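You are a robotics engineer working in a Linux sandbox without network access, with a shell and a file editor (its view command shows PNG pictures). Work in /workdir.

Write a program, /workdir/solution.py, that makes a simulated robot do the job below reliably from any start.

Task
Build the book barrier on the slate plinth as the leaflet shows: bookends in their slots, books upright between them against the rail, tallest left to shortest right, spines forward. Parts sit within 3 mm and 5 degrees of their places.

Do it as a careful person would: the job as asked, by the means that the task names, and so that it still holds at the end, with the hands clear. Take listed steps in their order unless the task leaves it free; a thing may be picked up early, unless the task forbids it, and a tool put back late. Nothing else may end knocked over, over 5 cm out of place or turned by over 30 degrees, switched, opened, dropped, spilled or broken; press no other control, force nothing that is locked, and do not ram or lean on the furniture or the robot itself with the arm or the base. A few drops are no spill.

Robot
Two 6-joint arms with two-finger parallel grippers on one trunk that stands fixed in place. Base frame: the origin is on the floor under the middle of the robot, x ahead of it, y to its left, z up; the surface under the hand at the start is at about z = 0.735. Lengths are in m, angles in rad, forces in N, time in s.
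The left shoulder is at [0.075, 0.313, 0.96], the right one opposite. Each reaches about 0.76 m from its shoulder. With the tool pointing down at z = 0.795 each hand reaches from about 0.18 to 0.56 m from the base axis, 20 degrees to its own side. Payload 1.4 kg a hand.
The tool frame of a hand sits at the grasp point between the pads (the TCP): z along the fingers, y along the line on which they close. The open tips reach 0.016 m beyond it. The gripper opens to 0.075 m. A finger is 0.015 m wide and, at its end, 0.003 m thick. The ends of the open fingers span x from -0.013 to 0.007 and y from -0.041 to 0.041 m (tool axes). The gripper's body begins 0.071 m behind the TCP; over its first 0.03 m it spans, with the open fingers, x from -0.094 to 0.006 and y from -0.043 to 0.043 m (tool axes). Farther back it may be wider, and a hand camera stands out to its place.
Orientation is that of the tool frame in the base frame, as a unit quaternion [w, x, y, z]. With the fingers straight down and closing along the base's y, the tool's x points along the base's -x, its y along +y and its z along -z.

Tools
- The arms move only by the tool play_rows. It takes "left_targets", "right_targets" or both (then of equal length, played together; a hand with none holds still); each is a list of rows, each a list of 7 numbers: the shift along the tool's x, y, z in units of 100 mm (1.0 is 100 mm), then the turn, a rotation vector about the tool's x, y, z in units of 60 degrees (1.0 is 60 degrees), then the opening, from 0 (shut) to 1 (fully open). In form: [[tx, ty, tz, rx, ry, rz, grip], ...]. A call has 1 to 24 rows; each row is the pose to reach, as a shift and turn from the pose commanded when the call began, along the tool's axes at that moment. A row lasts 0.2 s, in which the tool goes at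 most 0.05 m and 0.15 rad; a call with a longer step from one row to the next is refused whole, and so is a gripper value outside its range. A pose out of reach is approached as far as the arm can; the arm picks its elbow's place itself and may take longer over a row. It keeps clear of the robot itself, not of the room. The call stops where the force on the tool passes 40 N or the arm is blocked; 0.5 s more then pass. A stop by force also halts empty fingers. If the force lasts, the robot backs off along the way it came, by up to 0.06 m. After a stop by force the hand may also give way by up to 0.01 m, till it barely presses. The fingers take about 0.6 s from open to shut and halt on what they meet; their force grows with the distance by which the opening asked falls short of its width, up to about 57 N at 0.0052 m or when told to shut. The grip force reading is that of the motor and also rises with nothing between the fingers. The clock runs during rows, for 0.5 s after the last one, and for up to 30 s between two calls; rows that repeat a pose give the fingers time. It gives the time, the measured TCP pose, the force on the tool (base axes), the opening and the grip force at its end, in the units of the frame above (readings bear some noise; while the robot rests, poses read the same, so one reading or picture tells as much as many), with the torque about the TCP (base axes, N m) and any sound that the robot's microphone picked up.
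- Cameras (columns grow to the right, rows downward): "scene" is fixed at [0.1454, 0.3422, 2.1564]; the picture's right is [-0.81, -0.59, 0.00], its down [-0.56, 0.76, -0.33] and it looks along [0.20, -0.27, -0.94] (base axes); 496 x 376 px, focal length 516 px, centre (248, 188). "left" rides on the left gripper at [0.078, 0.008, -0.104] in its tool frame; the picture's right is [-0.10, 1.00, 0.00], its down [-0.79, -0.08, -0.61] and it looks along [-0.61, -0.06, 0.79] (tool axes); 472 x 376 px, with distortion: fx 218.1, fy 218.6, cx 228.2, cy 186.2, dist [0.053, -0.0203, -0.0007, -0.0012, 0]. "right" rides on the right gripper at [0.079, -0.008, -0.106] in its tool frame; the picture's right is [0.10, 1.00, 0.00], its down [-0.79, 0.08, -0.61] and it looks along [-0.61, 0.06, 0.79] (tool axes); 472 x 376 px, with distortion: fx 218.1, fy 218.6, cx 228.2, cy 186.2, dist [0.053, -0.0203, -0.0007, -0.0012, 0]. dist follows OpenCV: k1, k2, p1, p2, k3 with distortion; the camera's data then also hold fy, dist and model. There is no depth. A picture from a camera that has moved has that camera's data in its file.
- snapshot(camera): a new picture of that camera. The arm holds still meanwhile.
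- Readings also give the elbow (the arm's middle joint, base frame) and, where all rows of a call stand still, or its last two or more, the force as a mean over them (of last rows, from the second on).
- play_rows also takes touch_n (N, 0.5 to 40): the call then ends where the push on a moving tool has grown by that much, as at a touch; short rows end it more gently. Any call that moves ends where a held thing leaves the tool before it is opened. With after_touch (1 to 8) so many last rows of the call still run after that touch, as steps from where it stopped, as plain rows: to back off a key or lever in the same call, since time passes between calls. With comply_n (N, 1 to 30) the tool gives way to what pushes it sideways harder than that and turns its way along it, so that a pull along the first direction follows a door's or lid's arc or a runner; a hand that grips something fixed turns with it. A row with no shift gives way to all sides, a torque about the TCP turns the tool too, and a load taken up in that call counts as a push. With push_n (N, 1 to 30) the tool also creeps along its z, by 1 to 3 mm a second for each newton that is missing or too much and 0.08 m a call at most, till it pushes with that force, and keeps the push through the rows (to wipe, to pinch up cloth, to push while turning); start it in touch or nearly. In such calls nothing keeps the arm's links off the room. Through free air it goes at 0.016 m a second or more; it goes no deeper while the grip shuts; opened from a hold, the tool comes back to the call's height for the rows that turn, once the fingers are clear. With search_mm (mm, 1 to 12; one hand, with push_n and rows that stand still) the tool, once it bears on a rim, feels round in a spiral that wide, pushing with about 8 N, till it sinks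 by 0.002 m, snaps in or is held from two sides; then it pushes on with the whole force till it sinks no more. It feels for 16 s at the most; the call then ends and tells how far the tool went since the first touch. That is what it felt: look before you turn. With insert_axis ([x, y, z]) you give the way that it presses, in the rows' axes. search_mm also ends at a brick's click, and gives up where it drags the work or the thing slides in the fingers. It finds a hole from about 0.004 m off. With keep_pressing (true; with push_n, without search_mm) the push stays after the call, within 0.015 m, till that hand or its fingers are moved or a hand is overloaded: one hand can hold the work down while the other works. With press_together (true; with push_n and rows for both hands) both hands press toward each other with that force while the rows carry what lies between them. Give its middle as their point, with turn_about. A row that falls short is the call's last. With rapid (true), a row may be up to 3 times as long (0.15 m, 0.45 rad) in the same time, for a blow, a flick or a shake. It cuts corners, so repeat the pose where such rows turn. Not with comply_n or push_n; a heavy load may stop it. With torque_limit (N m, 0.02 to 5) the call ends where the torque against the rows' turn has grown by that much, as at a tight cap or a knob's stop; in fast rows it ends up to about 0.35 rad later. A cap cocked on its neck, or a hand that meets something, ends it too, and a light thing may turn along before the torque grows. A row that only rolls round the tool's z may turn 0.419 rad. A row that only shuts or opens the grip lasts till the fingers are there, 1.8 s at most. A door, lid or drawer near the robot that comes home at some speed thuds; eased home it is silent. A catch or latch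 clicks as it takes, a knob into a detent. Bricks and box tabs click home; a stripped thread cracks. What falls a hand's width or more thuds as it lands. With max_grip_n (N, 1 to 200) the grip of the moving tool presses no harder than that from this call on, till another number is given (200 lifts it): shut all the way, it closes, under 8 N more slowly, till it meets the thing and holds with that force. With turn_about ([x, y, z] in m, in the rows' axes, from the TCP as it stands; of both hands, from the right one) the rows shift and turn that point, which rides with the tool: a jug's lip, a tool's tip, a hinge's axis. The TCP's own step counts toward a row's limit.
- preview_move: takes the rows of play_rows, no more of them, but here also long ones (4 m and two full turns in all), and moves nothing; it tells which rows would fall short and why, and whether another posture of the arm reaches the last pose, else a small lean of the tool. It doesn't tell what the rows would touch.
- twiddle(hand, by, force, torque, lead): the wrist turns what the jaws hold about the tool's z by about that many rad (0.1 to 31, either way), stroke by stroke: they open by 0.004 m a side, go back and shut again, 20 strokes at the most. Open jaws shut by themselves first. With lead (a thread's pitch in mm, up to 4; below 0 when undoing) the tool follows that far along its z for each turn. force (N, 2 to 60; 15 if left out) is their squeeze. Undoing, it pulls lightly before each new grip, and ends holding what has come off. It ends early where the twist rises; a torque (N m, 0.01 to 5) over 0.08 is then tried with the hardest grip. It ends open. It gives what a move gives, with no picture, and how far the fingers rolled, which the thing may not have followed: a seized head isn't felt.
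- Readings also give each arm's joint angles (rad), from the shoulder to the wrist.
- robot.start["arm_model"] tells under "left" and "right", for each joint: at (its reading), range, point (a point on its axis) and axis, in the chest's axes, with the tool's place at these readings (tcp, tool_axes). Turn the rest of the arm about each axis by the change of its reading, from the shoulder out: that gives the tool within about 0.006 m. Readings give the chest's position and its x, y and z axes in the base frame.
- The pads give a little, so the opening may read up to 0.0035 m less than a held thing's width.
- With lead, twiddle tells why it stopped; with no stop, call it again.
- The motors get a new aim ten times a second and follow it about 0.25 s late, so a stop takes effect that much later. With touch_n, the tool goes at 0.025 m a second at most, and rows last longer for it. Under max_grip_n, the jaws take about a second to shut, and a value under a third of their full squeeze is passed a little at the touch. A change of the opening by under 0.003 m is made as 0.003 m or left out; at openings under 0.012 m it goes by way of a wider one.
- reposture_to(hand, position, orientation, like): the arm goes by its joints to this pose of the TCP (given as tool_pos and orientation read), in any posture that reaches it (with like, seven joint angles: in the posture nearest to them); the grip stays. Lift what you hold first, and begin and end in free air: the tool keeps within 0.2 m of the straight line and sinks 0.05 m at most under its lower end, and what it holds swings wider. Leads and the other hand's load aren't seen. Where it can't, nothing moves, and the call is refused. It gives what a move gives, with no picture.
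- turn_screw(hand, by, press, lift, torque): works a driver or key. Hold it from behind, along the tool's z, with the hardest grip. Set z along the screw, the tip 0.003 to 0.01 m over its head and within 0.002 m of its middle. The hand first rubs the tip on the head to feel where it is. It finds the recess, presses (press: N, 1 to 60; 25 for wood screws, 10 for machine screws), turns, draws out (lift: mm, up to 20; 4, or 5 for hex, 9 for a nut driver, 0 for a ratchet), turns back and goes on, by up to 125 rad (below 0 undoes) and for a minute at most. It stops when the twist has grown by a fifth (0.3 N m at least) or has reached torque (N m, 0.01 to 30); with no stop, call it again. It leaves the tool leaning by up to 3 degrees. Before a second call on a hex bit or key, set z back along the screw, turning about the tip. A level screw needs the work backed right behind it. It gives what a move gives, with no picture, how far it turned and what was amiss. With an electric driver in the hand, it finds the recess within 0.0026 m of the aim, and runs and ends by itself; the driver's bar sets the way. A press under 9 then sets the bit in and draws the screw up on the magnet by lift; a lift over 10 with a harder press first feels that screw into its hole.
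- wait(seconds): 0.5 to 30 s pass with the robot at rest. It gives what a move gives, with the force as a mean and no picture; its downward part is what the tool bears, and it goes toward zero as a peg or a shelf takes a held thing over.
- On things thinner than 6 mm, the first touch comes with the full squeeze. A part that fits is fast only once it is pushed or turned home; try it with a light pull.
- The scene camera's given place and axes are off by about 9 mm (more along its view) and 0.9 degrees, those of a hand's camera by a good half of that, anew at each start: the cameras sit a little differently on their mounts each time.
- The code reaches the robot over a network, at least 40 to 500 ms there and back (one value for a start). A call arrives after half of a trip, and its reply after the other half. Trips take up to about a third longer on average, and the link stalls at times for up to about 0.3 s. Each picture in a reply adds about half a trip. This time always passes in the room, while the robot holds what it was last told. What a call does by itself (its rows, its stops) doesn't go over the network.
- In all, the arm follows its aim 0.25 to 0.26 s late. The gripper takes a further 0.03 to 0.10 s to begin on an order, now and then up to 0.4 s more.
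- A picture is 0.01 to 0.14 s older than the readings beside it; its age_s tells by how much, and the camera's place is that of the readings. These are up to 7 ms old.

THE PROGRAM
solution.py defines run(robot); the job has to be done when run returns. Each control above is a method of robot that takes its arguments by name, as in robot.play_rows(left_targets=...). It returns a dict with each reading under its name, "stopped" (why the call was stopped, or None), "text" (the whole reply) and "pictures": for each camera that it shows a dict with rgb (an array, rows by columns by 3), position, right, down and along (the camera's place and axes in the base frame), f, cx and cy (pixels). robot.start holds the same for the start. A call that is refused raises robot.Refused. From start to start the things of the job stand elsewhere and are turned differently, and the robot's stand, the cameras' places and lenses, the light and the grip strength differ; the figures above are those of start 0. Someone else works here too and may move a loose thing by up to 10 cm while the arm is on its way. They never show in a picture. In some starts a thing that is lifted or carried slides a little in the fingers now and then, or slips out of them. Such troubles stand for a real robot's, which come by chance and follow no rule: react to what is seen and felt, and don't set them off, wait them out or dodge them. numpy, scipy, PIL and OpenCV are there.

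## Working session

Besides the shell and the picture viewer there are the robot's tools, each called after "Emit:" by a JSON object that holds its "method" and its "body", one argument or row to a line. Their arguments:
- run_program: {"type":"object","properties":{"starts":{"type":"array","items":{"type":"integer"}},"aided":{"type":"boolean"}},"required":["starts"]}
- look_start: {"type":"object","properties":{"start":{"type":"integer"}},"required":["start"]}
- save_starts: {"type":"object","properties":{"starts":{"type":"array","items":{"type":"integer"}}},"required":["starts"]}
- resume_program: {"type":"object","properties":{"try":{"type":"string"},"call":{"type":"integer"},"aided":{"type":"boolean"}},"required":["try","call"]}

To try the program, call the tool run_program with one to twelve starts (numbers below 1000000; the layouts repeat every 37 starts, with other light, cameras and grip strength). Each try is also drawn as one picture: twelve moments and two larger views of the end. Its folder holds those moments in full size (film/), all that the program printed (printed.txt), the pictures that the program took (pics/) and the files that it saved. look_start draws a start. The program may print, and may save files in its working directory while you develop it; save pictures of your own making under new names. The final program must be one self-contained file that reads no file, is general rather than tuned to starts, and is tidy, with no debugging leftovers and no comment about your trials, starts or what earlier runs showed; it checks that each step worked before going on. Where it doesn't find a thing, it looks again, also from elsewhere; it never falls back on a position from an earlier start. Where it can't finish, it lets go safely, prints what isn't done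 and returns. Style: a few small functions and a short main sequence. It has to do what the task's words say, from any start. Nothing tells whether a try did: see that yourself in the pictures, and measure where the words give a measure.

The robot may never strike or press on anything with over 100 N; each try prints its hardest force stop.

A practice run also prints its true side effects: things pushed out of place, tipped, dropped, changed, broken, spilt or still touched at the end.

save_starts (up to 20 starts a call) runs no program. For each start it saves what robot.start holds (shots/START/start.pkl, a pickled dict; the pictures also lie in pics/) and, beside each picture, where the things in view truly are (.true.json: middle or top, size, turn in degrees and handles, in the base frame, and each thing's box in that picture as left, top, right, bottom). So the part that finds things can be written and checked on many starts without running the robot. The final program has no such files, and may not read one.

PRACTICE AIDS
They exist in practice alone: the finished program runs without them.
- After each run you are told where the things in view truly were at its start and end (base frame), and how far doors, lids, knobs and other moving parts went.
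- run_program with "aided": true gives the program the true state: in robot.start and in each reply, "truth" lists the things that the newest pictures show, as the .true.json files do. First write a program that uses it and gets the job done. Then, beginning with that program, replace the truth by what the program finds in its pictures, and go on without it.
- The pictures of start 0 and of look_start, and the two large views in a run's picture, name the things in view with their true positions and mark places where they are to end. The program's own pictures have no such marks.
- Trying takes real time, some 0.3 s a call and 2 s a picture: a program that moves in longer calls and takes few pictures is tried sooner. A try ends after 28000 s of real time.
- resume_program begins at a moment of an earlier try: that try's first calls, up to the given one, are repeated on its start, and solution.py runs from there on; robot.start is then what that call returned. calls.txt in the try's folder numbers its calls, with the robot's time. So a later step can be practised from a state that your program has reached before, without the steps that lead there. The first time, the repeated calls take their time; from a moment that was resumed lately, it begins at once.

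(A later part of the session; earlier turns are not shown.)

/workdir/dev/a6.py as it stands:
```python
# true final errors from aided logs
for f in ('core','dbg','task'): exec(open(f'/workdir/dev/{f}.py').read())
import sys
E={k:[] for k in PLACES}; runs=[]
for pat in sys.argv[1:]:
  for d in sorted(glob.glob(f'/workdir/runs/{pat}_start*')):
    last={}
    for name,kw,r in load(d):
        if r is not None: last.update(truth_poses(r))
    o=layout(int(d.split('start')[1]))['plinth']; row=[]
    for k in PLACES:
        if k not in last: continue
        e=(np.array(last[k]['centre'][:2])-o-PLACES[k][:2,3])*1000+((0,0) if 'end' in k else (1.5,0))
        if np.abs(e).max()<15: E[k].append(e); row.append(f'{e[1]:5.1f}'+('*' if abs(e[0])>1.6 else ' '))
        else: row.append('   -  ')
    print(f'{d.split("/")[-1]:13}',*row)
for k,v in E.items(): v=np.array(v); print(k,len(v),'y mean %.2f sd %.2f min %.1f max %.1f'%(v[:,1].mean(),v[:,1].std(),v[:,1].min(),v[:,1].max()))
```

Emit:
{"method": "run_program", "body": {
  "starts": [19,12,31,33,34,35,36,37,38,39,59,40],
  "aided": true
}}

```text
start 19: the program ran to its end; ended at 833 s after 589 calls; force stops 0; side effects: none; picture: runs/027_start19/film.png
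truly, at the start (base frame, m): granite bookend middle [0.65, 0.284, 0.826], turned -90.0 degrees; granite bookend middle [0.65, -0.256, 0.826], turned -90.0 degrees; black pocket book middle [0.487, -0.249, 0.837], turned -90.0 degrees; white pocket book middle [0.487, 0.338, 0.833], turned -90.0 degrees; green pocket book middle [0.487, -0.371, 0.829], turned -90.0 degrees; yellow pocket book middle [0.487, 0.216, 0.825], turned -90.0 degrees; blue pocket book middle [0.475, 0.399, 0.821], turned -90.0 degrees; pink pocket book middle [0.475, -0.31, 0.817], turned -90.0 degrees; brown pocket book middle [0.475, 0.277, 0.813], turned -90.0 degrees; orange pocket book middle [0.475, -0.188, 0.809], turned -90.0 degrees; brown shipping box back bottom flap middle [0.411, -0.291, 0.612], turned to 0.0 degrees (shut 90.0, open 0.0)
truly, at the end (base frame, m): granite bookend middle [0.475, 0.133, 0.837], turned -90.0 degrees; granite bookend middle [0.475, -0.105, 0.837], turned -90.0 degrees; black pocket book middle [0.478, 0.108, 0.861], turned -90.0 degrees; white pocket book middle [0.478, 0.08, 0.857], turned -90.0 degrees; green pocket book middle [0.478, 0.052, 0.853], turned -90.0 degrees; yellow pocket book middle [0.478, 0.024, 0.849], turned -90.0 degrees; blue pocket book middle [0.478, -0.003, 0.845], turned -90.0 degrees; pink pocket book middle [0.478, -0.029, 0.841], turned -90.0 degrees; brown pocket book middle [0.478, -0.054, 0.837], turned -90.0 degrees; orange pocket book middle [0.478, -0.083, 0.833], turned -90.0 degrees; brown shipping box back bottom flap middle [0.411, -0.291, 0.612], turned to 0.0 degrees (shut 90.0, open 0.0)
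truly, parts that move: brown shipping box back bottom flap turns from 90 (shut) to 0 (open) degrees: 0 at the start, 0 to 0 on the way, 0 at the end; brown shipping box left bottom flap turns from 90 (shut) to 0 (open) degrees: 0 at the start, 0 to 0 on the way, 0 at the end; brown shipping box front bottom flap turns from 90 (shut) to 0 (open) degrees: 0 at the start, 0 to 0 on the way, 0 at the end
The barrier stands; all parts are in place.

start 12: the program ran to its end; ended at 867 s after 576 calls; force stops 0; side effects: none; picture: runs/027_start12/film.png
truly, at the start (base frame, m): granite bookend middle [0.6, 0.334, 0.826], turned -90.0 degrees; granite bookend middle [0.6, -0.206, 0.826], turned -90.0 degrees; black pocket book middle [0.437, -0.199, 0.837], turned -90.0 degrees; white pocket book middle [0.437, 0.388, 0.833], turned -90.0 degrees; green pocket book middle [0.437, -0.321, 0.829], turned -90.0 degrees; yellow pocket book middle [0.437, 0.266, 0.825], turned -90.0 degrees; blue pocket book middle [0.425, 0.449, 0.821], turned -90.0 degrees; pink pocket book middle [0.425, -0.26, 0.817], turned -90.0 degrees; brown pocket book middle [0.425, 0.327, 0.813], turned -90.0 degrees; orange pocket book middle [0.425, -0.138, 0.809], turned -90.0 degrees
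truly, at the end (base frame, m): granite bookend middle [0.425, 0.184, 0.837], turned -90.0 degrees; granite bookend middle [0.425, -0.056, 0.837], turned -90.0 degrees; black pocket book middle [0.428, 0.159, 0.861], turned -90.0 degrees; white pocket book middle [0.428, 0.13, 0.857], turned -90.0 degrees; green pocket book middle [0.428, 0.101, 0.853], turned -90.0 degrees; yellow pocket book middle [0.428, 0.073, 0.849], turned -90.0 degrees; blue pocket book middle [0.428, 0.047, 0.845], turned -90.0 degrees; pink pocket book middle [0.428, 0.021, 0.841], turned -90.0 degrees; brown pocket book middle [0.428, -0.006, 0.837], turned -90.0 degrees; orange pocket book middle [0.428, -0.032, 0.833], turned -90.0 degrees; slate plinth middle [0.43, 0.064, 0.77], turned -90.0 degrees; old mobile phone middle [0.376, 0.209, 0.619], turned 0.0 degrees
truly, parts that move: brown shipping box left bottom flap turns from 90 (shut) to 0 (open) degrees: 0 at the start, 0 to 0 on the way, 0 at the end; brown shipping box front bottom flap turns from 90 (shut) to 0 (open) degrees: 0 at the start, 0 to 0 on the way, 0 at the end
Starting over with the left bookend: stopped in row 8 (left hand): the held thing left the tool; the commanded pose is now the measured one.
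Starting over with the left bookend: the left bookend has slipped in the fingers.
Starting over with the left bookend: the left bookend is not where it was.
The barrier stands; all parts are in place.

start 31: the program ran to its end; ended at 767 s after 498 calls; force stops 0; side effects: none; picture: runs/027_start31/film.png
truly, at the start (base frame, m): granite bookend middle [0.6, 0.334, 0.826], turned -90.0 degrees; granite bookend middle [0.6, -0.206, 0.826], turned -90.0 degrees; black pocket book middle [0.437, -0.199, 0.837], turned -90.0 degrees; white pocket book middle [0.437, 0.388, 0.833], turned -90.0 degrees; green pocket book middle [0.437, -0.321, 0.829], turned -90.0 degrees; yellow pocket book middle [0.437, 0.266, 0.825], turned -90.0 degrees; blue pocket book middle [0.425, 0.449, 0.821], turned -90.0 degrees; pink pocket book middle [0.425, -0.26, 0.817], turned -90.0 degrees; brown pocket book middle [0.425, 0.327, 0.813], turned -90.0 degrees; orange pocket book middle [0.425, -0.138, 0.809], turned -90.0 degrees; brown shipping box back bottom flap middle [0.361, -0.241, 0.612], turned to 0.0 degrees (shut 90.0, open 0.0)
truly, at the end (base frame, m): granite bookend middle [0.425, 0.184, 0.837], turned -90.0 degrees; granite bookend middle [0.425, -0.056, 0.837], turned -90.0 degrees; black pocket book middle [0.428, 0.159, 0.861], turned -90.0 degrees; white pocket book middle [0.428, 0.129, 0.857], turned -90.0 degrees; green pocket book middle [0.428, 0.102, 0.853], turned -90.0 degrees; yellow pocket book middle [0.428, 0.074, 0.849], turned -90.0 degrees; blue pocket book middle [0.428, 0.046, 0.845], turned -90.0 degrees; pink pocket book middle [0.428, 0.02, 0.841], turned -90.0 degrees; brown pocket book middle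 [0.428, -0.006, 0.837], turned -90.0 degrees; orange pocket book middle [0.428, -0.032, 0.833], turned -90.0 degrees; slate plinth middle [0.43, 0.064, 0.77], turned -90.0 degrees
truly, parts that move: brown shipping box back bottom flap turns from 90 (shut) to 0 (open) degrees: 0 at the start, 0 to 0 on the way, 0 at the end; brown shipping box left bottom flap turns from 90 (shut) to 0 (open) degrees: 0 at the start, 0 to 0 on the way, 0 at the end; brown shipping box front bottom flap turns from 90 (shut) to 0 (open) degrees: 0 at the start, 0 to 0 on the way, 0 at the end
Starting over with the yellow: the yellow has slipped in the fingers.
The barrier stands; all parts are in place.

start 33: the program ran to its end; ended at 918 s after 627 calls; force stops 0; side effects: none; picture: runs/027_start33/film.png
truly, at the start (base frame, m): granite bookend middle [0.6, 0.334, 0.826], turned -90.0 degrees; granite bookend middle [0.6, -0.206, 0.826], turned -90.0 degrees; black pocket book middle [0.437, -0.199, 0.837], turned -90.0 degrees; white pocket book middle [0.437, 0.388, 0.833], turned -90.0 degrees; green pocket book middle [0.437, -0.321, 0.829], turned -90.0 degrees; yellow pocket book middle [0.437, 0.266, 0.825], turned -90.0 degrees; blue pocket book middle [0.425, 0.449, 0.821], turned -90.0 degrees; pink pocket book middle [0.425, -0.26, 0.817], turned -90.0 degrees; brown pocket book middle [0.425, 0.327, 0.813], turned -90.0 degrees; orange pocket book middle [0.425, -0.138, 0.809], turned -90.0 degrees
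truly, at the end (base frame, m): granite bookend middle [0.425, 0.184, 0.837], turned -90.0 degrees; granite bookend middle [0.425, -0.055, 0.837], turned -90.0 degrees; black pocket book middle [0.428, 0.158, 0.861], turned -90.0 degrees; white pocket book middle [0.428, 0.129, 0.857], turned -90.0 degrees; green pocket book middle [0.428, 0.102, 0.853], turned -90.0 degrees; yellow pocket book middle [0.428, 0.075, 0.849], turned -90.0 degrees; blue pocket book middle [0.428, 0.047, 0.845], turned -90.0 degrees; pink pocket book middle [0.428, 0.021, 0.841], turned -90.0 degrees; brown pocket book middle [0.428, -0.006, 0.837], turned -90.0 degrees; orange pocket book middle [0.428, -0.032, 0.833], turned -90.0 degrees; slate plinth middle [0.43, 0.064, 0.77], turned -90.0 degrees
truly, parts that move: brown shipping box left bottom flap turns from 90 (shut) to 0 (open) degrees: 0 at the start, 0 to 0 on the way, 0 at the end; brown shipping box front bottom flap turns from 90 (shut) to 0 (open) degrees: 0 at the start, 0 to 0 on the way, 0 at the end
Starting over with the black: the black has slipped in the fingers.
Starting over with the brown: stopped in row 8 (left hand): the held thing left the tool; the commanded pose is now the measured one.
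The barrier stands; all parts are in place.

start 34: the program ran to its end; ended at 800 s after 552 calls; force stops 0; side effects: none; picture: runs/027_start34/film.png
truly, at the start (base frame, m): granite bookend middle [0.6, 0.334, 0.826], turned -90.0 degrees; granite bookend middle [0.6, -0.206, 0.826], turned -90.0 degrees; black pocket book middle [0.437, -0.199, 0.837], turned -90.0 degrees; white pocket book middle [0.437, 0.388, 0.833], turned -90.0 degrees; green pocket book middle [0.437, -0.321, 0.829], turned -90.0 degrees; yellow pocket book middle [0.437, 0.266, 0.825], turned -90.0 degrees; blue pocket book middle [0.425, 0.449, 0.821], turned -90.0 degrees; pink pocket book middle [0.425, -0.26, 0.817], turned -90.0 degrees; brown pocket book middle [0.425, 0.327, 0.813], turned -90.0 degrees; orange pocket book middle [0.425, -0.138, 0.809], turned -90.0 degrees
truly, at the end (base frame, m): granite bookend middle [0.425, 0.184, 0.837], turned -90.0 degrees; granite bookend middle [0.425, -0.055, 0.837], turned -90.0 degrees; black pocket book middle [0.428, 0.159, 0.861], turned -90.0 degrees; white pocket book middle [0.428, 0.13, 0.857], turned -90.0 degrees; green pocket book middle [0.428, 0.101, 0.853], turned -90.0 degrees; yellow pocket book middle [0.428, 0.074, 0.849], turned -90.0 degrees; blue pocket book middle [0.428, 0.046, 0.845], turned -90.0 degrees; pink pocket book middle [0.428, 0.02, 0.841], turned -90.0 degrees; brown pocket book middle [0.428, -0.006, 0.837], turned -90.0 degrees; orange pocket book middle [0.428, -0.033, 0.833], turned -90.0 degrees; slate plinth middle [0.43, 0.064, 0.77], turned -90.0 degrees
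truly, parts that move: brown shipping box left bottom flap turns from 90 (shut) to 0 (open) degrees: 0 at the start, 0 to 0 on the way, 0 at the end; brown shipping box front bottom flap turns from 90 (shut) to 0 (open) degrees: 0 at the start, 0 to 0 on the way, 0 at the end
Starting over with the black: the black has slipped in the fingers.
Starting over with the right bookend: stopped in row 16 (right hand): the held thing left the tool; the commanded pose is now the measured one.
The barrier stands; all parts are in place.

start 35: the program ran to its end; ended at 771 s after 542 calls; force stops 0; side effects: none; picture: runs/027_start35/film.png
truly, at the start (base frame, m): granite bookend middle [0.6, 0.334, 0.826], turned -90.0 degrees; granite bookend middle [0.6, -0.206, 0.826], turned -90.0 degrees; black pocket book middle [0.437, -0.199, 0.837], turned -90.0 degrees; white pocket book middle [0.437, 0.388, 0.833], turned -90.0 degrees; green pocket book middle [0.437, -0.321, 0.829], turned -90.0 degrees; yellow pocket book middle [0.437, 0.266, 0.825], turned -90.0 degrees; blue pocket book middle [0.425, 0.449, 0.821], turned -90.0 degrees; pink pocket book middle [0.425, -0.26, 0.817], turned -90.0 degrees; brown pocket book middle [0.425, 0.327, 0.813], turned -90.0 degrees; orange pocket book middle [0.425, -0.138, 0.809], turned -90.0 degrees
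truly, at the end (base frame, m): granite bookend middle [0.425, 0.183, 0.837], turned -90.0 degrees; granite bookend middle [0.425, -0.055, 0.837], turned -90.0 degrees; black pocket book middle [0.428, 0.159, 0.861], turned -90.0 degrees; white pocket book middle [0.428, 0.129, 0.857], turned -90.0 degrees; green pocket book middle [0.428, 0.102, 0.853], turned -90.0 degrees; yellow pocket book middle [0.428, 0.075, 0.849], turned -90.0 degrees; blue pocket book middle [0.428, 0.047, 0.845], turned -90.0 degrees; pink pocket book middle [0.428, 0.021, 0.841], turned -90.0 degrees; brown pocket book middle [0.428, -0.005, 0.837], turned -90.0 degrees; orange pocket book middle [0.428, -0.032, 0.833], turned -90.0 degrees; slate plinth middle [0.43, 0.064, 0.77], turned -90.0 degrees
truly, parts that move: brown shipping box left bottom flap turns from 90 (shut) to 0 (open) degrees: 0 at the start, 0 to 0 on the way, 0 at the end; brown shipping box front bottom flap turns from 90 (shut) to 0 (open) degrees: 0 at the start, 0 to 0 on the way, 0 at the end
The barrier stands; all parts are in place.

start 36: the program ran to its end; ended at 145 s after 90 calls; force stops 0; side effects: none; picture: runs/027_start36/film.png
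truly, at the start (base frame, m): granite bookend middle [0.6, 0.334, 0.826], turned -90.0 degrees; granite bookend middle [0.6, -0.206, 0.826], turned -90.0 degrees; black pocket book middle [0.437, -0.199, 0.837], turned -90.0 degrees; white pocket book middle [0.437, 0.388, 0.833], turned -90.0 degrees; green pocket book middle [0.437, -0.321, 0.829], turned -90.0 degrees; yellow pocket book middle [0.437, 0.266, 0.825], turned -90.0 degrees; blue pocket book middle [0.425, 0.449, 0.821], turned -90.0 degrees; pink pocket book middle [0.425, -0.26, 0.817], turned -90.0 degrees; brown pocket book middle [0.425, 0.327, 0.813], turned -90.0 degrees; orange pocket book middle [0.425, -0.138, 0.809], turned -90.0 degrees
truly, at the end (base frame, m): granite bookend middle [0.6, 0.334, 0.826], turned -90.0 degrees; granite bookend middle [0.6, -0.206, 0.826], turned -90.0 degrees; black pocket book middle [0.437, -0.199, 0.837], turned -90.0 degrees; white pocket book middle [0.437, 0.388, 0.833], turned -90.0 degrees; green pocket book middle [0.437, -0.321, 0.829], turned -90.0 degrees; yellow pocket book middle [0.437, 0.266, 0.825], turned -90.0 degrees; blue pocket book middle [0.425, 0.449, 0.821], turned -90.0 degrees; pink pocket book middle [0.425, -0.26, 0.817], turned -90.0 degrees; brown pocket book middle [0.425, 0.327, 0.813], turned -90.0 degrees; orange pocket book middle [0.425, -0.138, 0.809], turned -90.0 degrees; slate plinth middle [0.43, 0.064, 0.77], turned -90.0 degrees
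truly, parts that move: brown shipping box left bottom flap turns from 90 (shut) to 0 (open) degrees: 0 at the start, 0 to 0 on the way, 0 at the end; brown shipping box front bottom flap turns from 90 (shut) to 0 (open) degrees: 0 at the start, 0 to 0 on the way, 0 at the end
Starting over with the left bookend: the left bookend is not where it was.
Starting over with the left bookend: the left bookend is not where it was.
Starting over with the left bookend: the left bookend is not where it was.
Starting over with the left bookend: the left bookend is not where it was.
Starting over with the left bookend: the left bookend is not where it was.
Starting over with the left bookend: the left bookend is not where it was.
Stopped: the left bookend could not be placed.
Not seen in place: left bookend, black, white, green, yellow, blue, pink, brown, orange, right bookend.

start 37: the program ran to its end; ended at 229 s after 124 calls; force stops 0; side effects: none; picture: runs/027_start37/film.png
truly, at the start (base frame, m): granite bookend middle [0.6, 0.284, 0.826], turned -90.0 degrees; granite bookend middle [0.6, -0.256, 0.826], turned -90.0 degrees; black pocket book middle [0.437, -0.249, 0.837], turned -90.0 degrees; white pocket book middle [0.437, 0.338, 0.833], turned -90.0 degrees; green pocket book middle [0.437, -0.371, 0.829], turned -90.0 degrees; yellow pocket book middle [0.437, 0.216, 0.825], turned -90.0 degrees; blue pocket book middle [0.425, 0.399, 0.821], turned -90.0 degrees; pink pocket book middle [0.425, -0.31, 0.817], turned -90.0 degrees; brown pocket book middle [0.425, 0.277, 0.813], turned -90.0 degrees; orange pocket book middle [0.425, -0.188, 0.809], turned -90.0 degrees
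truly, at the end (base frame, m): granite bookend middle [0.589, 0.327, 0.826], turned -90.0 degrees; granite bookend middle [0.6, -0.256, 0.826], turned -90.0 degrees; black pocket book middle [0.437, -0.249, 0.837], turned -90.0 degrees; white pocket book middle [0.437, 0.338, 0.833], turned -90.0 degrees; green pocket book middle [0.437, -0.371, 0.829], turned -90.0 degrees; yellow pocket book middle [0.437, 0.216, 0.825], turned -90.0 degrees; blue pocket book middle [0.425, 0.399, 0.821], turned -90.0 degrees; pink pocket book middle [0.425, -0.31, 0.817], turned -90.0 degrees; brown pocket book middle [0.425, 0.277, 0.813], turned -90.0 degrees; orange pocket book middle [0.425, -0.188, 0.809], turned -90.0 degrees
truly, parts that move: brown shipping box left bottom flap turns from 90 (shut) to 0 (open) degrees: 0 at the start, 0 to 0 on the way, 0 at the end
Starting over with the left bookend: the left bookend does not go into its slot.
Starting over with the left bookend: the left bookend is not where it was.
Starting over with the left bookend: the left bookend is not where it was.
Starting over with the left bookend: the left bookend is not where it was.
Starting over with the left bookend: the left bookend is not where it was.
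Starting over with the left bookend: the left bookend is not where it was.
Stopped: the left bookend could not be placed.
Not seen in place: left bookend, black, white, green, yellow, blue, pink, brown, orange, right bookend.

start 38: the program ran to its end; ended at 815 s after 528 calls; force stops 0; side effects: none; picture: runs/027_start38/film.png
truly, at the start (base frame, m): granite bookend middle [0.65, 0.284, 0.826], turned -90.0 degrees; granite bookend middle [0.65, -0.256, 0.826], turned -90.0 degrees; black pocket book middle [0.487, -0.249, 0.837], turned -90.0 degrees; white pocket book middle [0.487, 0.338, 0.833], turned -90.0 degrees; green pocket book middle [0.487, -0.371, 0.829], turned -90.0 degrees; yellow pocket book middle [0.487, 0.216, 0.825], turned -90.0 degrees; blue pocket book middle [0.475, 0.399, 0.821], turned -90.0 degrees; pink pocket book middle [0.475, -0.31, 0.817], turned -90.0 degrees; brown pocket book middle [0.475, 0.277, 0.813], turned -90.0 degrees; orange pocket book middle [0.475, -0.188, 0.809], turned -90.0 degrees; brown shipping box back bottom flap middle [0.411, -0.291, 0.612], turned to 0.0 degrees (shut 90.0, open 0.0)
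truly, at the end (base frame, m): granite bookend middle [0.476, 0.134, 0.837], turned -90.0 degrees; granite bookend middle [0.475, -0.106, 0.837], turned -90.0 degrees; black pocket book middle [0.478, 0.108, 0.861], turned -90.0 degrees; white pocket book middle [0.478, 0.079, 0.857], turned -90.0 degrees; green pocket book middle [0.478, 0.052, 0.853], turned -90.0 degrees; yellow pocket book middle [0.478, 0.025, 0.849], turned -90.0 degrees; blue pocket book middle [0.478, -0.003, 0.845], turned -90.0 degrees; pink pocket book middle [0.478, -0.028, 0.841], turned -90.0 degrees; brown pocket book middle [0.478, -0.055, 0.837], turned -90.0 degrees; orange pocket book middle [0.478, -0.083, 0.833], turned -90.0 degrees; brown shipping box back bottom flap middle [0.411, -0.291, 0.612], turned to 0.0 degrees (shut 90.0, open 0.0)
truly, parts that move: brown shipping box back bottom flap turns from 90 (shut) to 0 (open) degrees: 0 at the start, 0 to 0 on the way, 0 at the end; brown shipping box left bottom flap turns from 90 (shut) to 0 (open) degrees: 0 at the start, 0 to 0 on the way, 0 at the end; brown shipping box front bottom flap turns from 90 (shut) to 0 (open) degrees: 0 at the start, 0 to 0 on the way, 0 at the end
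Starting over with the blue: the blue is not where it was.
The barrier stands; all parts are in place.

start 39: the program ran to its end; ended at 850 s after 524 calls; force stops 0; side effects: none; picture: runs/027_start39/film.png
truly, at the start (base frame, m): granite bookend middle [0.6, 0.284, 0.826], turned -90.0 degrees; granite bookend middle [0.6, -0.256, 0.826], turned -90.0 degrees; black pocket book middle [0.437, -0.249, 0.837], turned -90.0 degrees; white pocket book middle [0.437, 0.338, 0.833], turned -90.0 degrees; green pocket book middle [0.437, -0.371, 0.829], turned -90.0 degrees; yellow pocket book middle [0.437, 0.216, 0.825], turned -90.0 degrees; blue pocket book middle [0.425, 0.399, 0.821], turned -90.0 degrees; pink pocket book middle [0.425, -0.31, 0.817], turned -90.0 degrees; brown pocket book middle [0.425, 0.277, 0.813], turned -90.0 degrees; orange pocket book middle [0.425, -0.188, 0.809], turned -90.0 degrees
truly, at the end (base frame, m): granite bookend middle [0.426, 0.133, 0.837], turned -90.0 degrees; granite bookend middle [0.425, -0.105, 0.837], turned -90.0 degrees; black pocket book middle [0.428, 0.108, 0.861], turned -90.0 degrees; white pocket book middle [0.428, 0.079, 0.857], turned -90.0 degrees; green pocket book middle [0.428, 0.052, 0.853], turned -90.0 degrees; yellow pocket book middle [0.428, 0.025, 0.849], turned -90.0 degrees; blue pocket book middle [0.428, -0.002, 0.845], turned -90.0 degrees; pink pocket book middle [0.428, -0.028, 0.841], turned -90.0 degrees; brown pocket book middle [0.428, -0.056, 0.837], turned -90.0 degrees; orange pocket book middle [0.428, -0.082, 0.833], turned -90.0 degrees
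Starting over with the white: the white has slipped in the fingers.
The barrier stands; all parts are in place.

start 59: the program ran to its end; ended at 282 s after 163 calls; force stops 0; side effects: none; picture: runs/027_start59/film.png
truly, at the start (base frame, m): granite bookend middle [0.65, 0.334, 0.826], turned -90.0 degrees; granite bookend middle [0.65, -0.206, 0.826], turned -90.0 degrees; black pocket book middle [0.487, -0.199, 0.837], turned -90.0 degrees; white pocket book middle [0.487, 0.388, 0.833], turned -90.0 degrees; green pocket book middle [0.487, -0.321, 0.829], turned -90.0 degrees; yellow pocket book middle [0.487, 0.266, 0.825], turned -90.0 degrees; blue pocket book middle [0.475, 0.449, 0.821], turned -90.0 degrees; pink pocket book middle [0.475, -0.26, 0.817], turned -90.0 degrees; brown pocket book middle [0.475, 0.327, 0.813], turned -90.0 degrees; orange pocket book middle [0.475, -0.138, 0.809], turned -90.0 degrees; brown shipping box back bottom flap middle [0.411, -0.241, 0.612], turned to 0.0 degrees (shut 90.0, open 0.0)
truly, at the end (base frame, m): granite bookend middle [0.475, 0.183, 0.837], turned -90.0 degrees; granite bookend middle [0.65, -0.206, 0.826], turned -90.0 degrees; black pocket book middle [0.478, 0.158, 0.861], turned -90.0 degrees; white pocket book middle [0.487, 0.388, 0.833], turned -90.0 degrees; green pocket book middle [0.487, -0.321, 0.829], turned -90.0 degrees; yellow pocket book middle [0.487, 0.266, 0.825], turned -90.0 degrees; blue pocket book middle [0.475, 0.449, 0.821], turned -90.0 degrees; pink pocket book middle [0.475, -0.26, 0.817], turned -90.0 degrees; brown pocket book middle [0.475, 0.327, 0.813], turned -90.0 degrees; orange pocket book middle [0.475, -0.138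, 0.809], turned -90.0 degrees; slate plinth middle [0.48, 0.064, 0.77], turned -90.0 degrees; green project board middle [0.555, 0.064, 0.745], turned -90.0 degrees
truly, parts that move: brown shipping box back bottom flap turns from 90 (shut) to 0 (open) degrees: 0 at the start, 0 to 0 on the way, 0 at the end; brown shipping box left bottom flap turns from 90 (shut) to 0 (open) degrees: 0 at the start, 0 to 0 on the way, 0 at the end; brown shipping box front bottom flap turns from 90 (shut) to 0 (open) degrees: 0 at the start, 0 to 0 on the way, 0 at the end
Starting over with the white: the right arm finds no free way.
Starting over with the white: the right arm finds no free way.
Starting over with the white: the right arm finds no free way.
Starting over with the white: the right arm finds no free way.
Starting over with the white: the right arm finds no free way.
Starting over with the white: the right arm finds no free way.
Stopped: the white could not be placed.
Not seen in place: white, green, yellow, blue, pink, brown, orange, right bookend.

start 40: the program ran to its end; ended at 897 s after 588 calls; force stops 0; side effects: none; picture: runs/027_start40/film.png
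truly, at the start (base frame, m): granite bookend middle [0.6, 0.334, 0.826], turned -90.0 degrees; granite bookend middle [0.6, -0.206, 0.826], turned -90.0 degrees; black pocket book middle [0.437, -0.199, 0.837], turned -90.0 degrees; white pocket book middle [0.437, 0.388, 0.833], turned -90.0 degrees; green pocket book middle [0.437, -0.321, 0.829], turned -90.0 degrees; yellow pocket book middle [0.437, 0.266, 0.825], turned -90.0 degrees; blue pocket book middle [0.425, 0.449, 0.821], turned -90.0 degrees; pink pocket book middle [0.425, -0.26, 0.817], turned -90.0 degrees; brown pocket book middle [0.425, 0.327, 0.813], turned -90.0 degrees; orange pocket book middle [0.425, -0.138, 0.809], turned -90.0 degrees
truly, at the end (base frame, m): granite bookend middle [0.425, 0.184, 0.837], turned -90.0 degrees; granite bookend middle [0.425, -0.056, 0.837], turned -90.0 degrees; black pocket book middle [0.428, 0.16, 0.861], turned -90.0 degrees; white pocket book middle [0.428, 0.129, 0.857], turned -90.0 degrees; green pocket book middle [0.428, 0.102, 0.853], turned -90.0 degrees; yellow pocket book middle [0.428, 0.075, 0.849], turned -90.0 degrees; blue pocket book middle [0.428, 0.047, 0.845], turned -90.0 degrees; pink pocket book middle [0.428, 0.022, 0.841], turned -90.0 degrees; brown pocket book middle [0.428, -0.005, 0.837], turned -90.0 degrees; orange pocket book middle [0.428, -0.033, 0.833], turned -90.0 degrees; slate plinth middle [0.43, 0.064, 0.77], turned -90.0 degrees
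truly, parts that move: brown shipping box left bottom flap turns from 90 (shut) to 0 (open) degrees: 0 at the start, 0 to 0 on the way, 0 at the end; brown shipping box front bottom flap turns from 90 (shut) to 0 (open) degrees: 0 at the start, 0 to 0 on the way, 0 at the end
The barrier stands; all parts are in place.
```

```bash
cd /workdir; python dev/a6.py 027 | tail -10; python dev/a7.py 027 | head -20; grep -A6 ">> grip_end" runs/027_start36/notes.txt | head -8 | cut -c1-200; echo; tail -14 runs/027_start59/notes.txt | cut -c1-200; grep -B6 -m1 "no free way" runs/027_start59/notes.txt | cut -c1-200
```

```text
left bookend 10 y mean 0.20 sd 0.49 min -0.4 max 0.6
black 10 y mean 0.40 sd 0.66 min -0.2 max 1.8
white 9 y mean 0.33 sd 0.47 min 0.0 max 1.0
green 9 y mean 0.98 sd 0.42 min 0.2 max 1.2
yellow 9 y mean 0.84 sd 0.68 min -0.6 max 1.4
blue 9 y mean -0.01 sd 0.57 min -0.9 max 1.1
pink 9 y mean 0.91 sd 0.74 min -0.2 max 1.8
brown 9 y mean 0.56 sd 0.68 min 0.0 max 2.0
orange 9 y mean 0.26 sd 0.50 min -0.3 max 0.7
right bookend 9 y mean -0.04 sd 0.50 min -0.6 max 0.4
('grip_book', 'black', 'free', 'ok') 11 fit [0.65 0.66 0.79 0.86] match [0.14 0.15 0.21 0.24] shown 103.0
('grip_book', 'black', 'row', 'ok') 13 fit [0.61 0.62 0.65 0.76] match [0.13 0.17 0.23 0.31] shown 102.0
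('grip_book', 'book', 'free', 'ok') 56 fit [0.65 0.72 0.83 0.94] match [0.2  0.23 0.34 0.55] shown 83.0
('grip_book', 'book', 'row', 'ok') 26 fit [0.61 0.63 0.86 0.95] match [0.04 0.06 0.18 0.38] shown 87.0
('grip_book', 'white', 'free', 'ok') 10 fit [0.82 0.83 0.87 0.9 ] match [0.12 0.15 0.24 0.38] shown 106.0
('grip_book', 'white', 'row', 'ok') 5 fit [0.87 0.88 0.9  0.92] match [0.15 0.16 0.18 0.27] shown 103.0
('grip_end', 'end', 'free', 'ok') 34 fit [0.74 0.85 0.92 0.96] match [0.31 0.41 0.7  0.85] shown 13.0
('inspect', 'black', 'free', 'ok') 22 fit [0.62 0.65 0.74 0.86] match [0.37 0.39 0.47 0.56] shown 107.0
('inspect', 'black', 'row', 'ok') 1 fit [0.75 0.75 0.75 0.75] match [0.33 0.33 0.33 0.33] shown 109.0
('inspect', 'book', 'free', 'WRONG') 1 fit [0.32 0.32 0.32 0.32] match [0.07 0.07 0.07 0.07] shown 105.0
('inspect', 'book', 'free', 'ok') 64 fit [0.67 0.7  0.78 0.87] match [0.51 0.54 0.64 0.78] shown 96.0
('inspect', 'book', 'row', 'ok') 1 fit [0.7 0.7 0.7 0.7] match [0.4 0.4 0.4 0.4] shown 108.0
('inspect', 'end', 'free', 'WRONG') 4 fit [0.27 0.3  0.69 0.94] match [0.01 0.03 0.26 0.52] shown 60.0
('inspect', 'end', 'free', 'ok') 37 fit [0.58 0.7  0.89 0.96] match [0.46 0.55 0.79 0.9 ] shown 28.0
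('inspect', 'white', 'free', 'WRONG') 1 fit [0.34 0.34 0.34 0.34] match [0.63 0.63 0.63 0.63] shown 142.0
('inspect', 'white', 'free', 'ok') 15 fit [0.72 0.74 0.77 0.81] match [0.33 0.35 0.61 0.77] shown 106.0
black 0.0 [0. 0. 0. 0.]
white 0.0 [0. 0. 0. 0.]
green 0.0 [0. 0. 0. 0.]
yellow 0.0 [0. 0. 0. 0.]
>> grip_end left bookend
#28 l at [575.4 334.5 917.5] err [7.2 0.5 3.5] [-0.1 -0.5 -0.1] F [ 0.6 -0.7  0. ] g 0.0749
#29 l at [566.6 334.3 907.5] err [-1.7  0.3 -6.5] [-0.1  0.9 -0. ] F [ 0.6  0.3 -0.6] g 0.0749
#30 l at [567.2 333.9 914.1] err [-1.1 -0.1  0.1] [0.1 0.  0.1] F [0.9 0.1 0.3] g 0.0749
#31 look left placed=False lefd:83/0.95/0.47?
      left bookend: est [172.7 270.3  82.5] rot [0.  0.  0.1]  true [170. 270.  82.] yaw 0.0 tilt 0  diff [2.7 0.3 0.5]
!! grip_end the left bookend is not where it was
--

      off black [-0.1 -0.4  0.   0.   0.  -0. ]
      black: est [ -0.1  93.8 117. ] rot [ 0.  0. -0.]  true [ -2.  94. 117.] yaw 0.0 tilt 0  diff [ 1.9 -0.2  0. ]
== done black [ 0.  -0.4  0.  -0.  -0.   0. ] cpu 71 wall 728
checkpoint black at call 163
>> install white
PRINT Starting over with the white: the right arm finds no free way.
PRINT Starting over with the white: the right arm finds no free way.
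PRINT Starting over with the white: the right arm finds no free way.
PRINT Starting over with the white: the right arm finds no free way.
PRINT Starting over with the white: the right arm finds no free way.
PRINT Starting over with the white: the right arm finds no free way.
!! install the white could not be placed
PRINT Stopped: the white could not be placed.
PRINT Not seen in place: white, green, yellow, blue, pink, brown, orange, right bookend.
#163 look right placed=True plih:181/0.70/0.57 blak:65/0.73/0.36 whie:23/0.99/0.13 yelw:154/0.67/0.57 bron:116/0.72/0.62 lefd:48/0.86/0.79 rigd:23/0.99/0.21
      off black [-0.1 -0.4  0.   0.   0.  -0. ]
      black: est [ -0.1  93.8 117. ] rot [ 0.  0. -0.]  true [ -2.  94. 117.] yaw 0.0 tilt 0  diff [ 1.9 -0.2  0. ]
== done black [ 0.  -0.4  0.  -0.  -0.   0. ] cpu 71 wall 728
checkpoint black at call 163
>> install white
PRINT Starting over with the white: the right arm finds no free way.
```

```bash
cd /workdir && awk '/>> insert/,/PRINT/' runs/027_start37/notes.txt | head -70 | cut -c1-180
```

```text
>> insert left bookend
>> bring left bookend
#35 l at [612.8 282.5 950.4] err [ 2.5 -1.  -3.7] [ 0.1 -0.4  0. ] F [-0.3  0.6 -5.5] g 0.0177
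      imprint 0.96 
#36 look left placed=False lefd:70/0.95/0.89?
      left bookend: est [175.2 271.5 132.3] rot [ 0.2 -0.6 -0.8]  true [173. 270. 128.] yaw 0.0 tilt 0  diff [2.2 1.5 4.3]
#37 l at [569.4 139.6 952.6] err [ 1.5 -0.7 -1.5] [ 0.2 -0.1 -0.3] F [ 0.4  0.3 -6.5] g 0.0177
      imprint 0.95 
#38 look left placed=False lefd:71/0.80/0.90?
      off left bookend [136.7   9.6  41.2   0.2  -0.3  -0.6]
      left bookend: est [131.5 128.7 134.7] rot [ 0.2 -0.3 -0.6]  true [129. 128. 131.] yaw 0.0 tilt 0  diff [2.5 0.7 3.7]
#39 l at [570.4 140.  974.2] err [ 2.6 -0.3 -3.5] [ 0.2 -0.2 -0. ] F [ 0.7 -0.7 -5.9] g 0.0177
      imprint 0.96 
#40 look left placed=False lefd:71/0.77/0.90?
      off left bookend [137.7   9.8  62.5   0.3  -0.3  -0.4]
      left bookend: est [132.5 128.8 156. ] rot [ 0.3 -0.3 -0.4]  true [130. 128. 152.] yaw 0.0 tilt 0  diff [2.5 0.8 4. ]
#41 l at [427.1 155.8 976.7] err [ 1.6 -1.3 -1. ] [ 0.1 -0.1 -0. ] F [ 0.6  0.4 -5.3] g 0.0177
      imprint 0.95 
#42 look left placed=True plih:77/0.90/0.63 whie:37/0.73/0.38 yelw:110/0.74/0.51 bron:70/0.80/0.51 lefd:71/0.91/0.79?
      off left bookend [-7.9 24.7 63.  -0.3  0.4  0.1]
      left bookend: est [-12.1 144.6 156.5] rot [-0.3  0.4  0.1]  true [-13. 145. 156.] yaw 1.0 tilt 0  diff [ 0.9 -0.4  0.5]
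#43 l at [426.8 157.7 955.6] err [1.4 0.6 5. ] [-0.4 -0.6  0.3] F [-0.6  1.  -4.3] g 0.0177
      imprint 0.94 
#44 look left placed=True plih:77/0.88/0.53 whie:33/0.76/0.38 yelw:125/0.74/0.57 bron:78/0.80/0.57 lefd:72/0.89/0.83?
      off left bookend [-5.5 24.  44.5 -0.5 -0.6  0.1]
      left bookend: est [-11.2 144.1 137.9] rot [-0.5 -0.6  0.1]  true [-12. 144. 138.] yaw 1.0 tilt 1  diff [ 0.8  0.1 -0.1]
#45 l at [437.  166.3 946.7] err [ 0.2 -0.9  2.9] [ 0.2 -0.8  0.1] F [-1.  -0.5 -6. ] g 0.0177
      imprint 0.90 SLID [ 2.6 -0.   0.7  0.  -1.5  0. ]
#46 look left placed=True plih:92/0.82/0.46 whie:28/0.82/0.31 yelw:137/0.67/0.54 bron:76/0.84/0.55 lefd:71/0.89/0.84?
      off left bookend [-3.5 14.4 37.  -7.7  1.8  0. ]
      left bookend: est [ -5.6 144.8 129.7] rot [-7.7  1.8  0. ]  true [ -7. 145. 130.] yaw 1.0 tilt 8  diff [ 1.4 -0.2 -0.3]
#47 l at [438.9 158.5 933.4] err [0.7 0.5 2.2] [ 0.  -0.7 -0. ] F [-1.  -0.9 -5.1] g 0.0177
#48 l at [438.1 148.4 930.8] err [-0.2  0.4  1.7] [-0.1 -0.5  0. ] F [-0.2  0.7 -5.6] g 0.0177
#49 l at [437.1 148.2 926.2] err [-1.2  0.2  2. ] [ 0.2  0.  -0. ] F [-0.3  0.  -2.6] g 0.0177
#50 l at [437.5 151.7 923.3] err [-0.8  1.4  1.9] [0.  0.3 0.3] F [ 1.2 -1.2  0.3] g 0.0177
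      imprint 0.80 SLID [ 4.1 -0.  -1.6  0.  -2.4  0. ]
#51 look left placed=True plih:104/0.85/0.65 whie:18/0.88/0.46 yelw:166/0.70/0.66 bron:50/0.80/0.44 lefd:71/0.85/0.84?
      off left bookend [-4.9 -1.  14.4 -7.3  2.2  0.3]
      left bookend: est [ -6.6 128.9 107.1] rot [-7.3  2.2  0.3]  true [ -6. 129. 104.] yaw 1.0 tilt 8  diff [-0.6 -0.1  3.1]
#52 l at [430.4 159.2 930.8] err [ -7.    9.3 -11.9] [2.8 2.2 0.7] F [-1.1  1.3 -5.5] g 0.0177
#53 l at [441.6 166.5 944. ] err [ 2.1 -0.6 -0.6] [ 0.2 -0.4  0.1] F [ 0.5 -1.  -5.1] g 0.0177
      imprint 0.79 
#54 look left placed=True plih:85/0.87/0.52 whie:29/0.84/0.22 yelw:142/0.74/0.53 bron:82/0.83/0.56 lefd:72/0.84/0.88?
      off left bookend [-4.9 16.5 33.  -7.5  3.9  0.4]
      left bookend: est [ -4.1 146.7 125.6] rot [-7.5  3.9  0.4]  true [ -4. 146. 123.] yaw 1.0 tilt 9  diff [-0.1  0.7  2.6]
#55 l at [441.7 158.5 938. ] err [2.6 0.5 5.5] [ 0.1 -1.  -0. ] F [ 0.   0.6 -4.7] g 0.0177
#56 l at [439.  147.  931.7] err [-0.   2.   1.1] [ 0.1 -0.4  0.2] F [-0.3  0.1 -5.5] g 0.0177
#57 l at [438.3 146.6 926.8] err [-0.7  1.5  1.2] [0.4 0.1 0. ] F [-0.7  1.1 -4. ] g 0.0177
#58 l at [438.  151.6 922.6] err [-1.   1.3 -0.2] [0.3 0.3 0.1] F [-0.2 -2.3 -3.4] g 0.0177
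      imprint 0.79 
#59 look left placed=True plih:103/0.85/0.72 whie:15/0.98/0.49 yelw:166/0.70/0.64 bron:50/0.78/0.42 lefd:71/0.85/0.91?
      off left bookend [-8.8 -0.5 14.4 -6.9  4.1 -0.1]
      left bookend: est [ -7.7 128.9 107. ] rot [-6.9  4.1 -0.1]  true [ -8. 129. 104.] yaw 0.0 tilt 8  diff [ 0.3 -0.1  3. ]
#60 l at [433.3 157.  930.8] err [ -4.8   7.7 -11.1] [2.3 1.6 0.9] F [-1.  -1.1 -4.2] g 0.0177
#61 l at [440.2 165.9 943. ] err [ 1.4 -1.1 -1.6] [ 0.3 -0.2  0.2] F [-0.4 -1.2 -5.6] g 0.0177
      imprint 0.78 
#62 look left placed=True plih:86/0.81/0.54 whie:28/0.82/0.21 yelw:140/0.73/0.55 bron:81/0.85/0.52 lefd:72/0.85/0.89?
      off left bookend [-6.4 16.4 32.3 -7.5  4.1  0.5]
      left bookend: est [ -5.4 146.5 124.9] rot [-7.5  4.1  0.5]  true [ -6. 146. 122.] yaw 1.0 tilt 9  diff [0.6 0.5 2.9]
#63 l at [440.7 158.6 937.2] err [2.1 0.5 4.6] [-0.1 -0.7 -0. ] F [ 0.  -0.6 -4.4] g 0.0177
#64 l at [438.8 151.8 932.2] err [0.3 1.7 1.6] [ 0.3 -0.3  0.1] F [-0.2  0.4 -5.5] g 0.0177
#65 l at [437.7 151.2 925.5] err [-0.8  1.1 -0.1] [ 0.1  0.1 -0. ] F [ 1.2 -0.3 -4.8] g 0.0177
#66 l at [436.9 151.6 922.3] err [-1.6  1.3 -0.5] [0.2 0.3 0.1] F [ 0.2 -2.1 -2.2] g 0.0177
      imprint 0.78 SLID [-1.1  0.   0.4 -0.  -0.5  0. ]
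#67 look left placed=True plih:106/0.88/0.66 whie:15/0.96/0.39 yelw:165/0.70/0.65 bron:51/0.79/0.43 lefd:70/0.88/0.87?
      off left bookend [-10.2  -0.3  15.8  -7.1   4.1  -0. ]
      left bookend: est [ -9.  129.3 108.5] rot [-7.1  4.1 -0. ]  true [ -9. 129. 104.] yaw 0.0 tilt 8  diff [-0.   0.3  4.5]
#68 l at [432.5 159.5 931.2] err [ -4.4   9.8 -10.9] [2.6 1.5 0.8] F [-0.1 -1.1 -5.2] g 0.0177
#69 l at [440.6 165.9 942.8] err [ 1.8 -0.9 -0.6] [ 0.1 -0.3  0.1] F [ 0.4  0.6 -5.5] g 0.0177
      imprint 0.77 SLID [ 0.4 -0.  -0.7  0.  -1.1  0. ]
```

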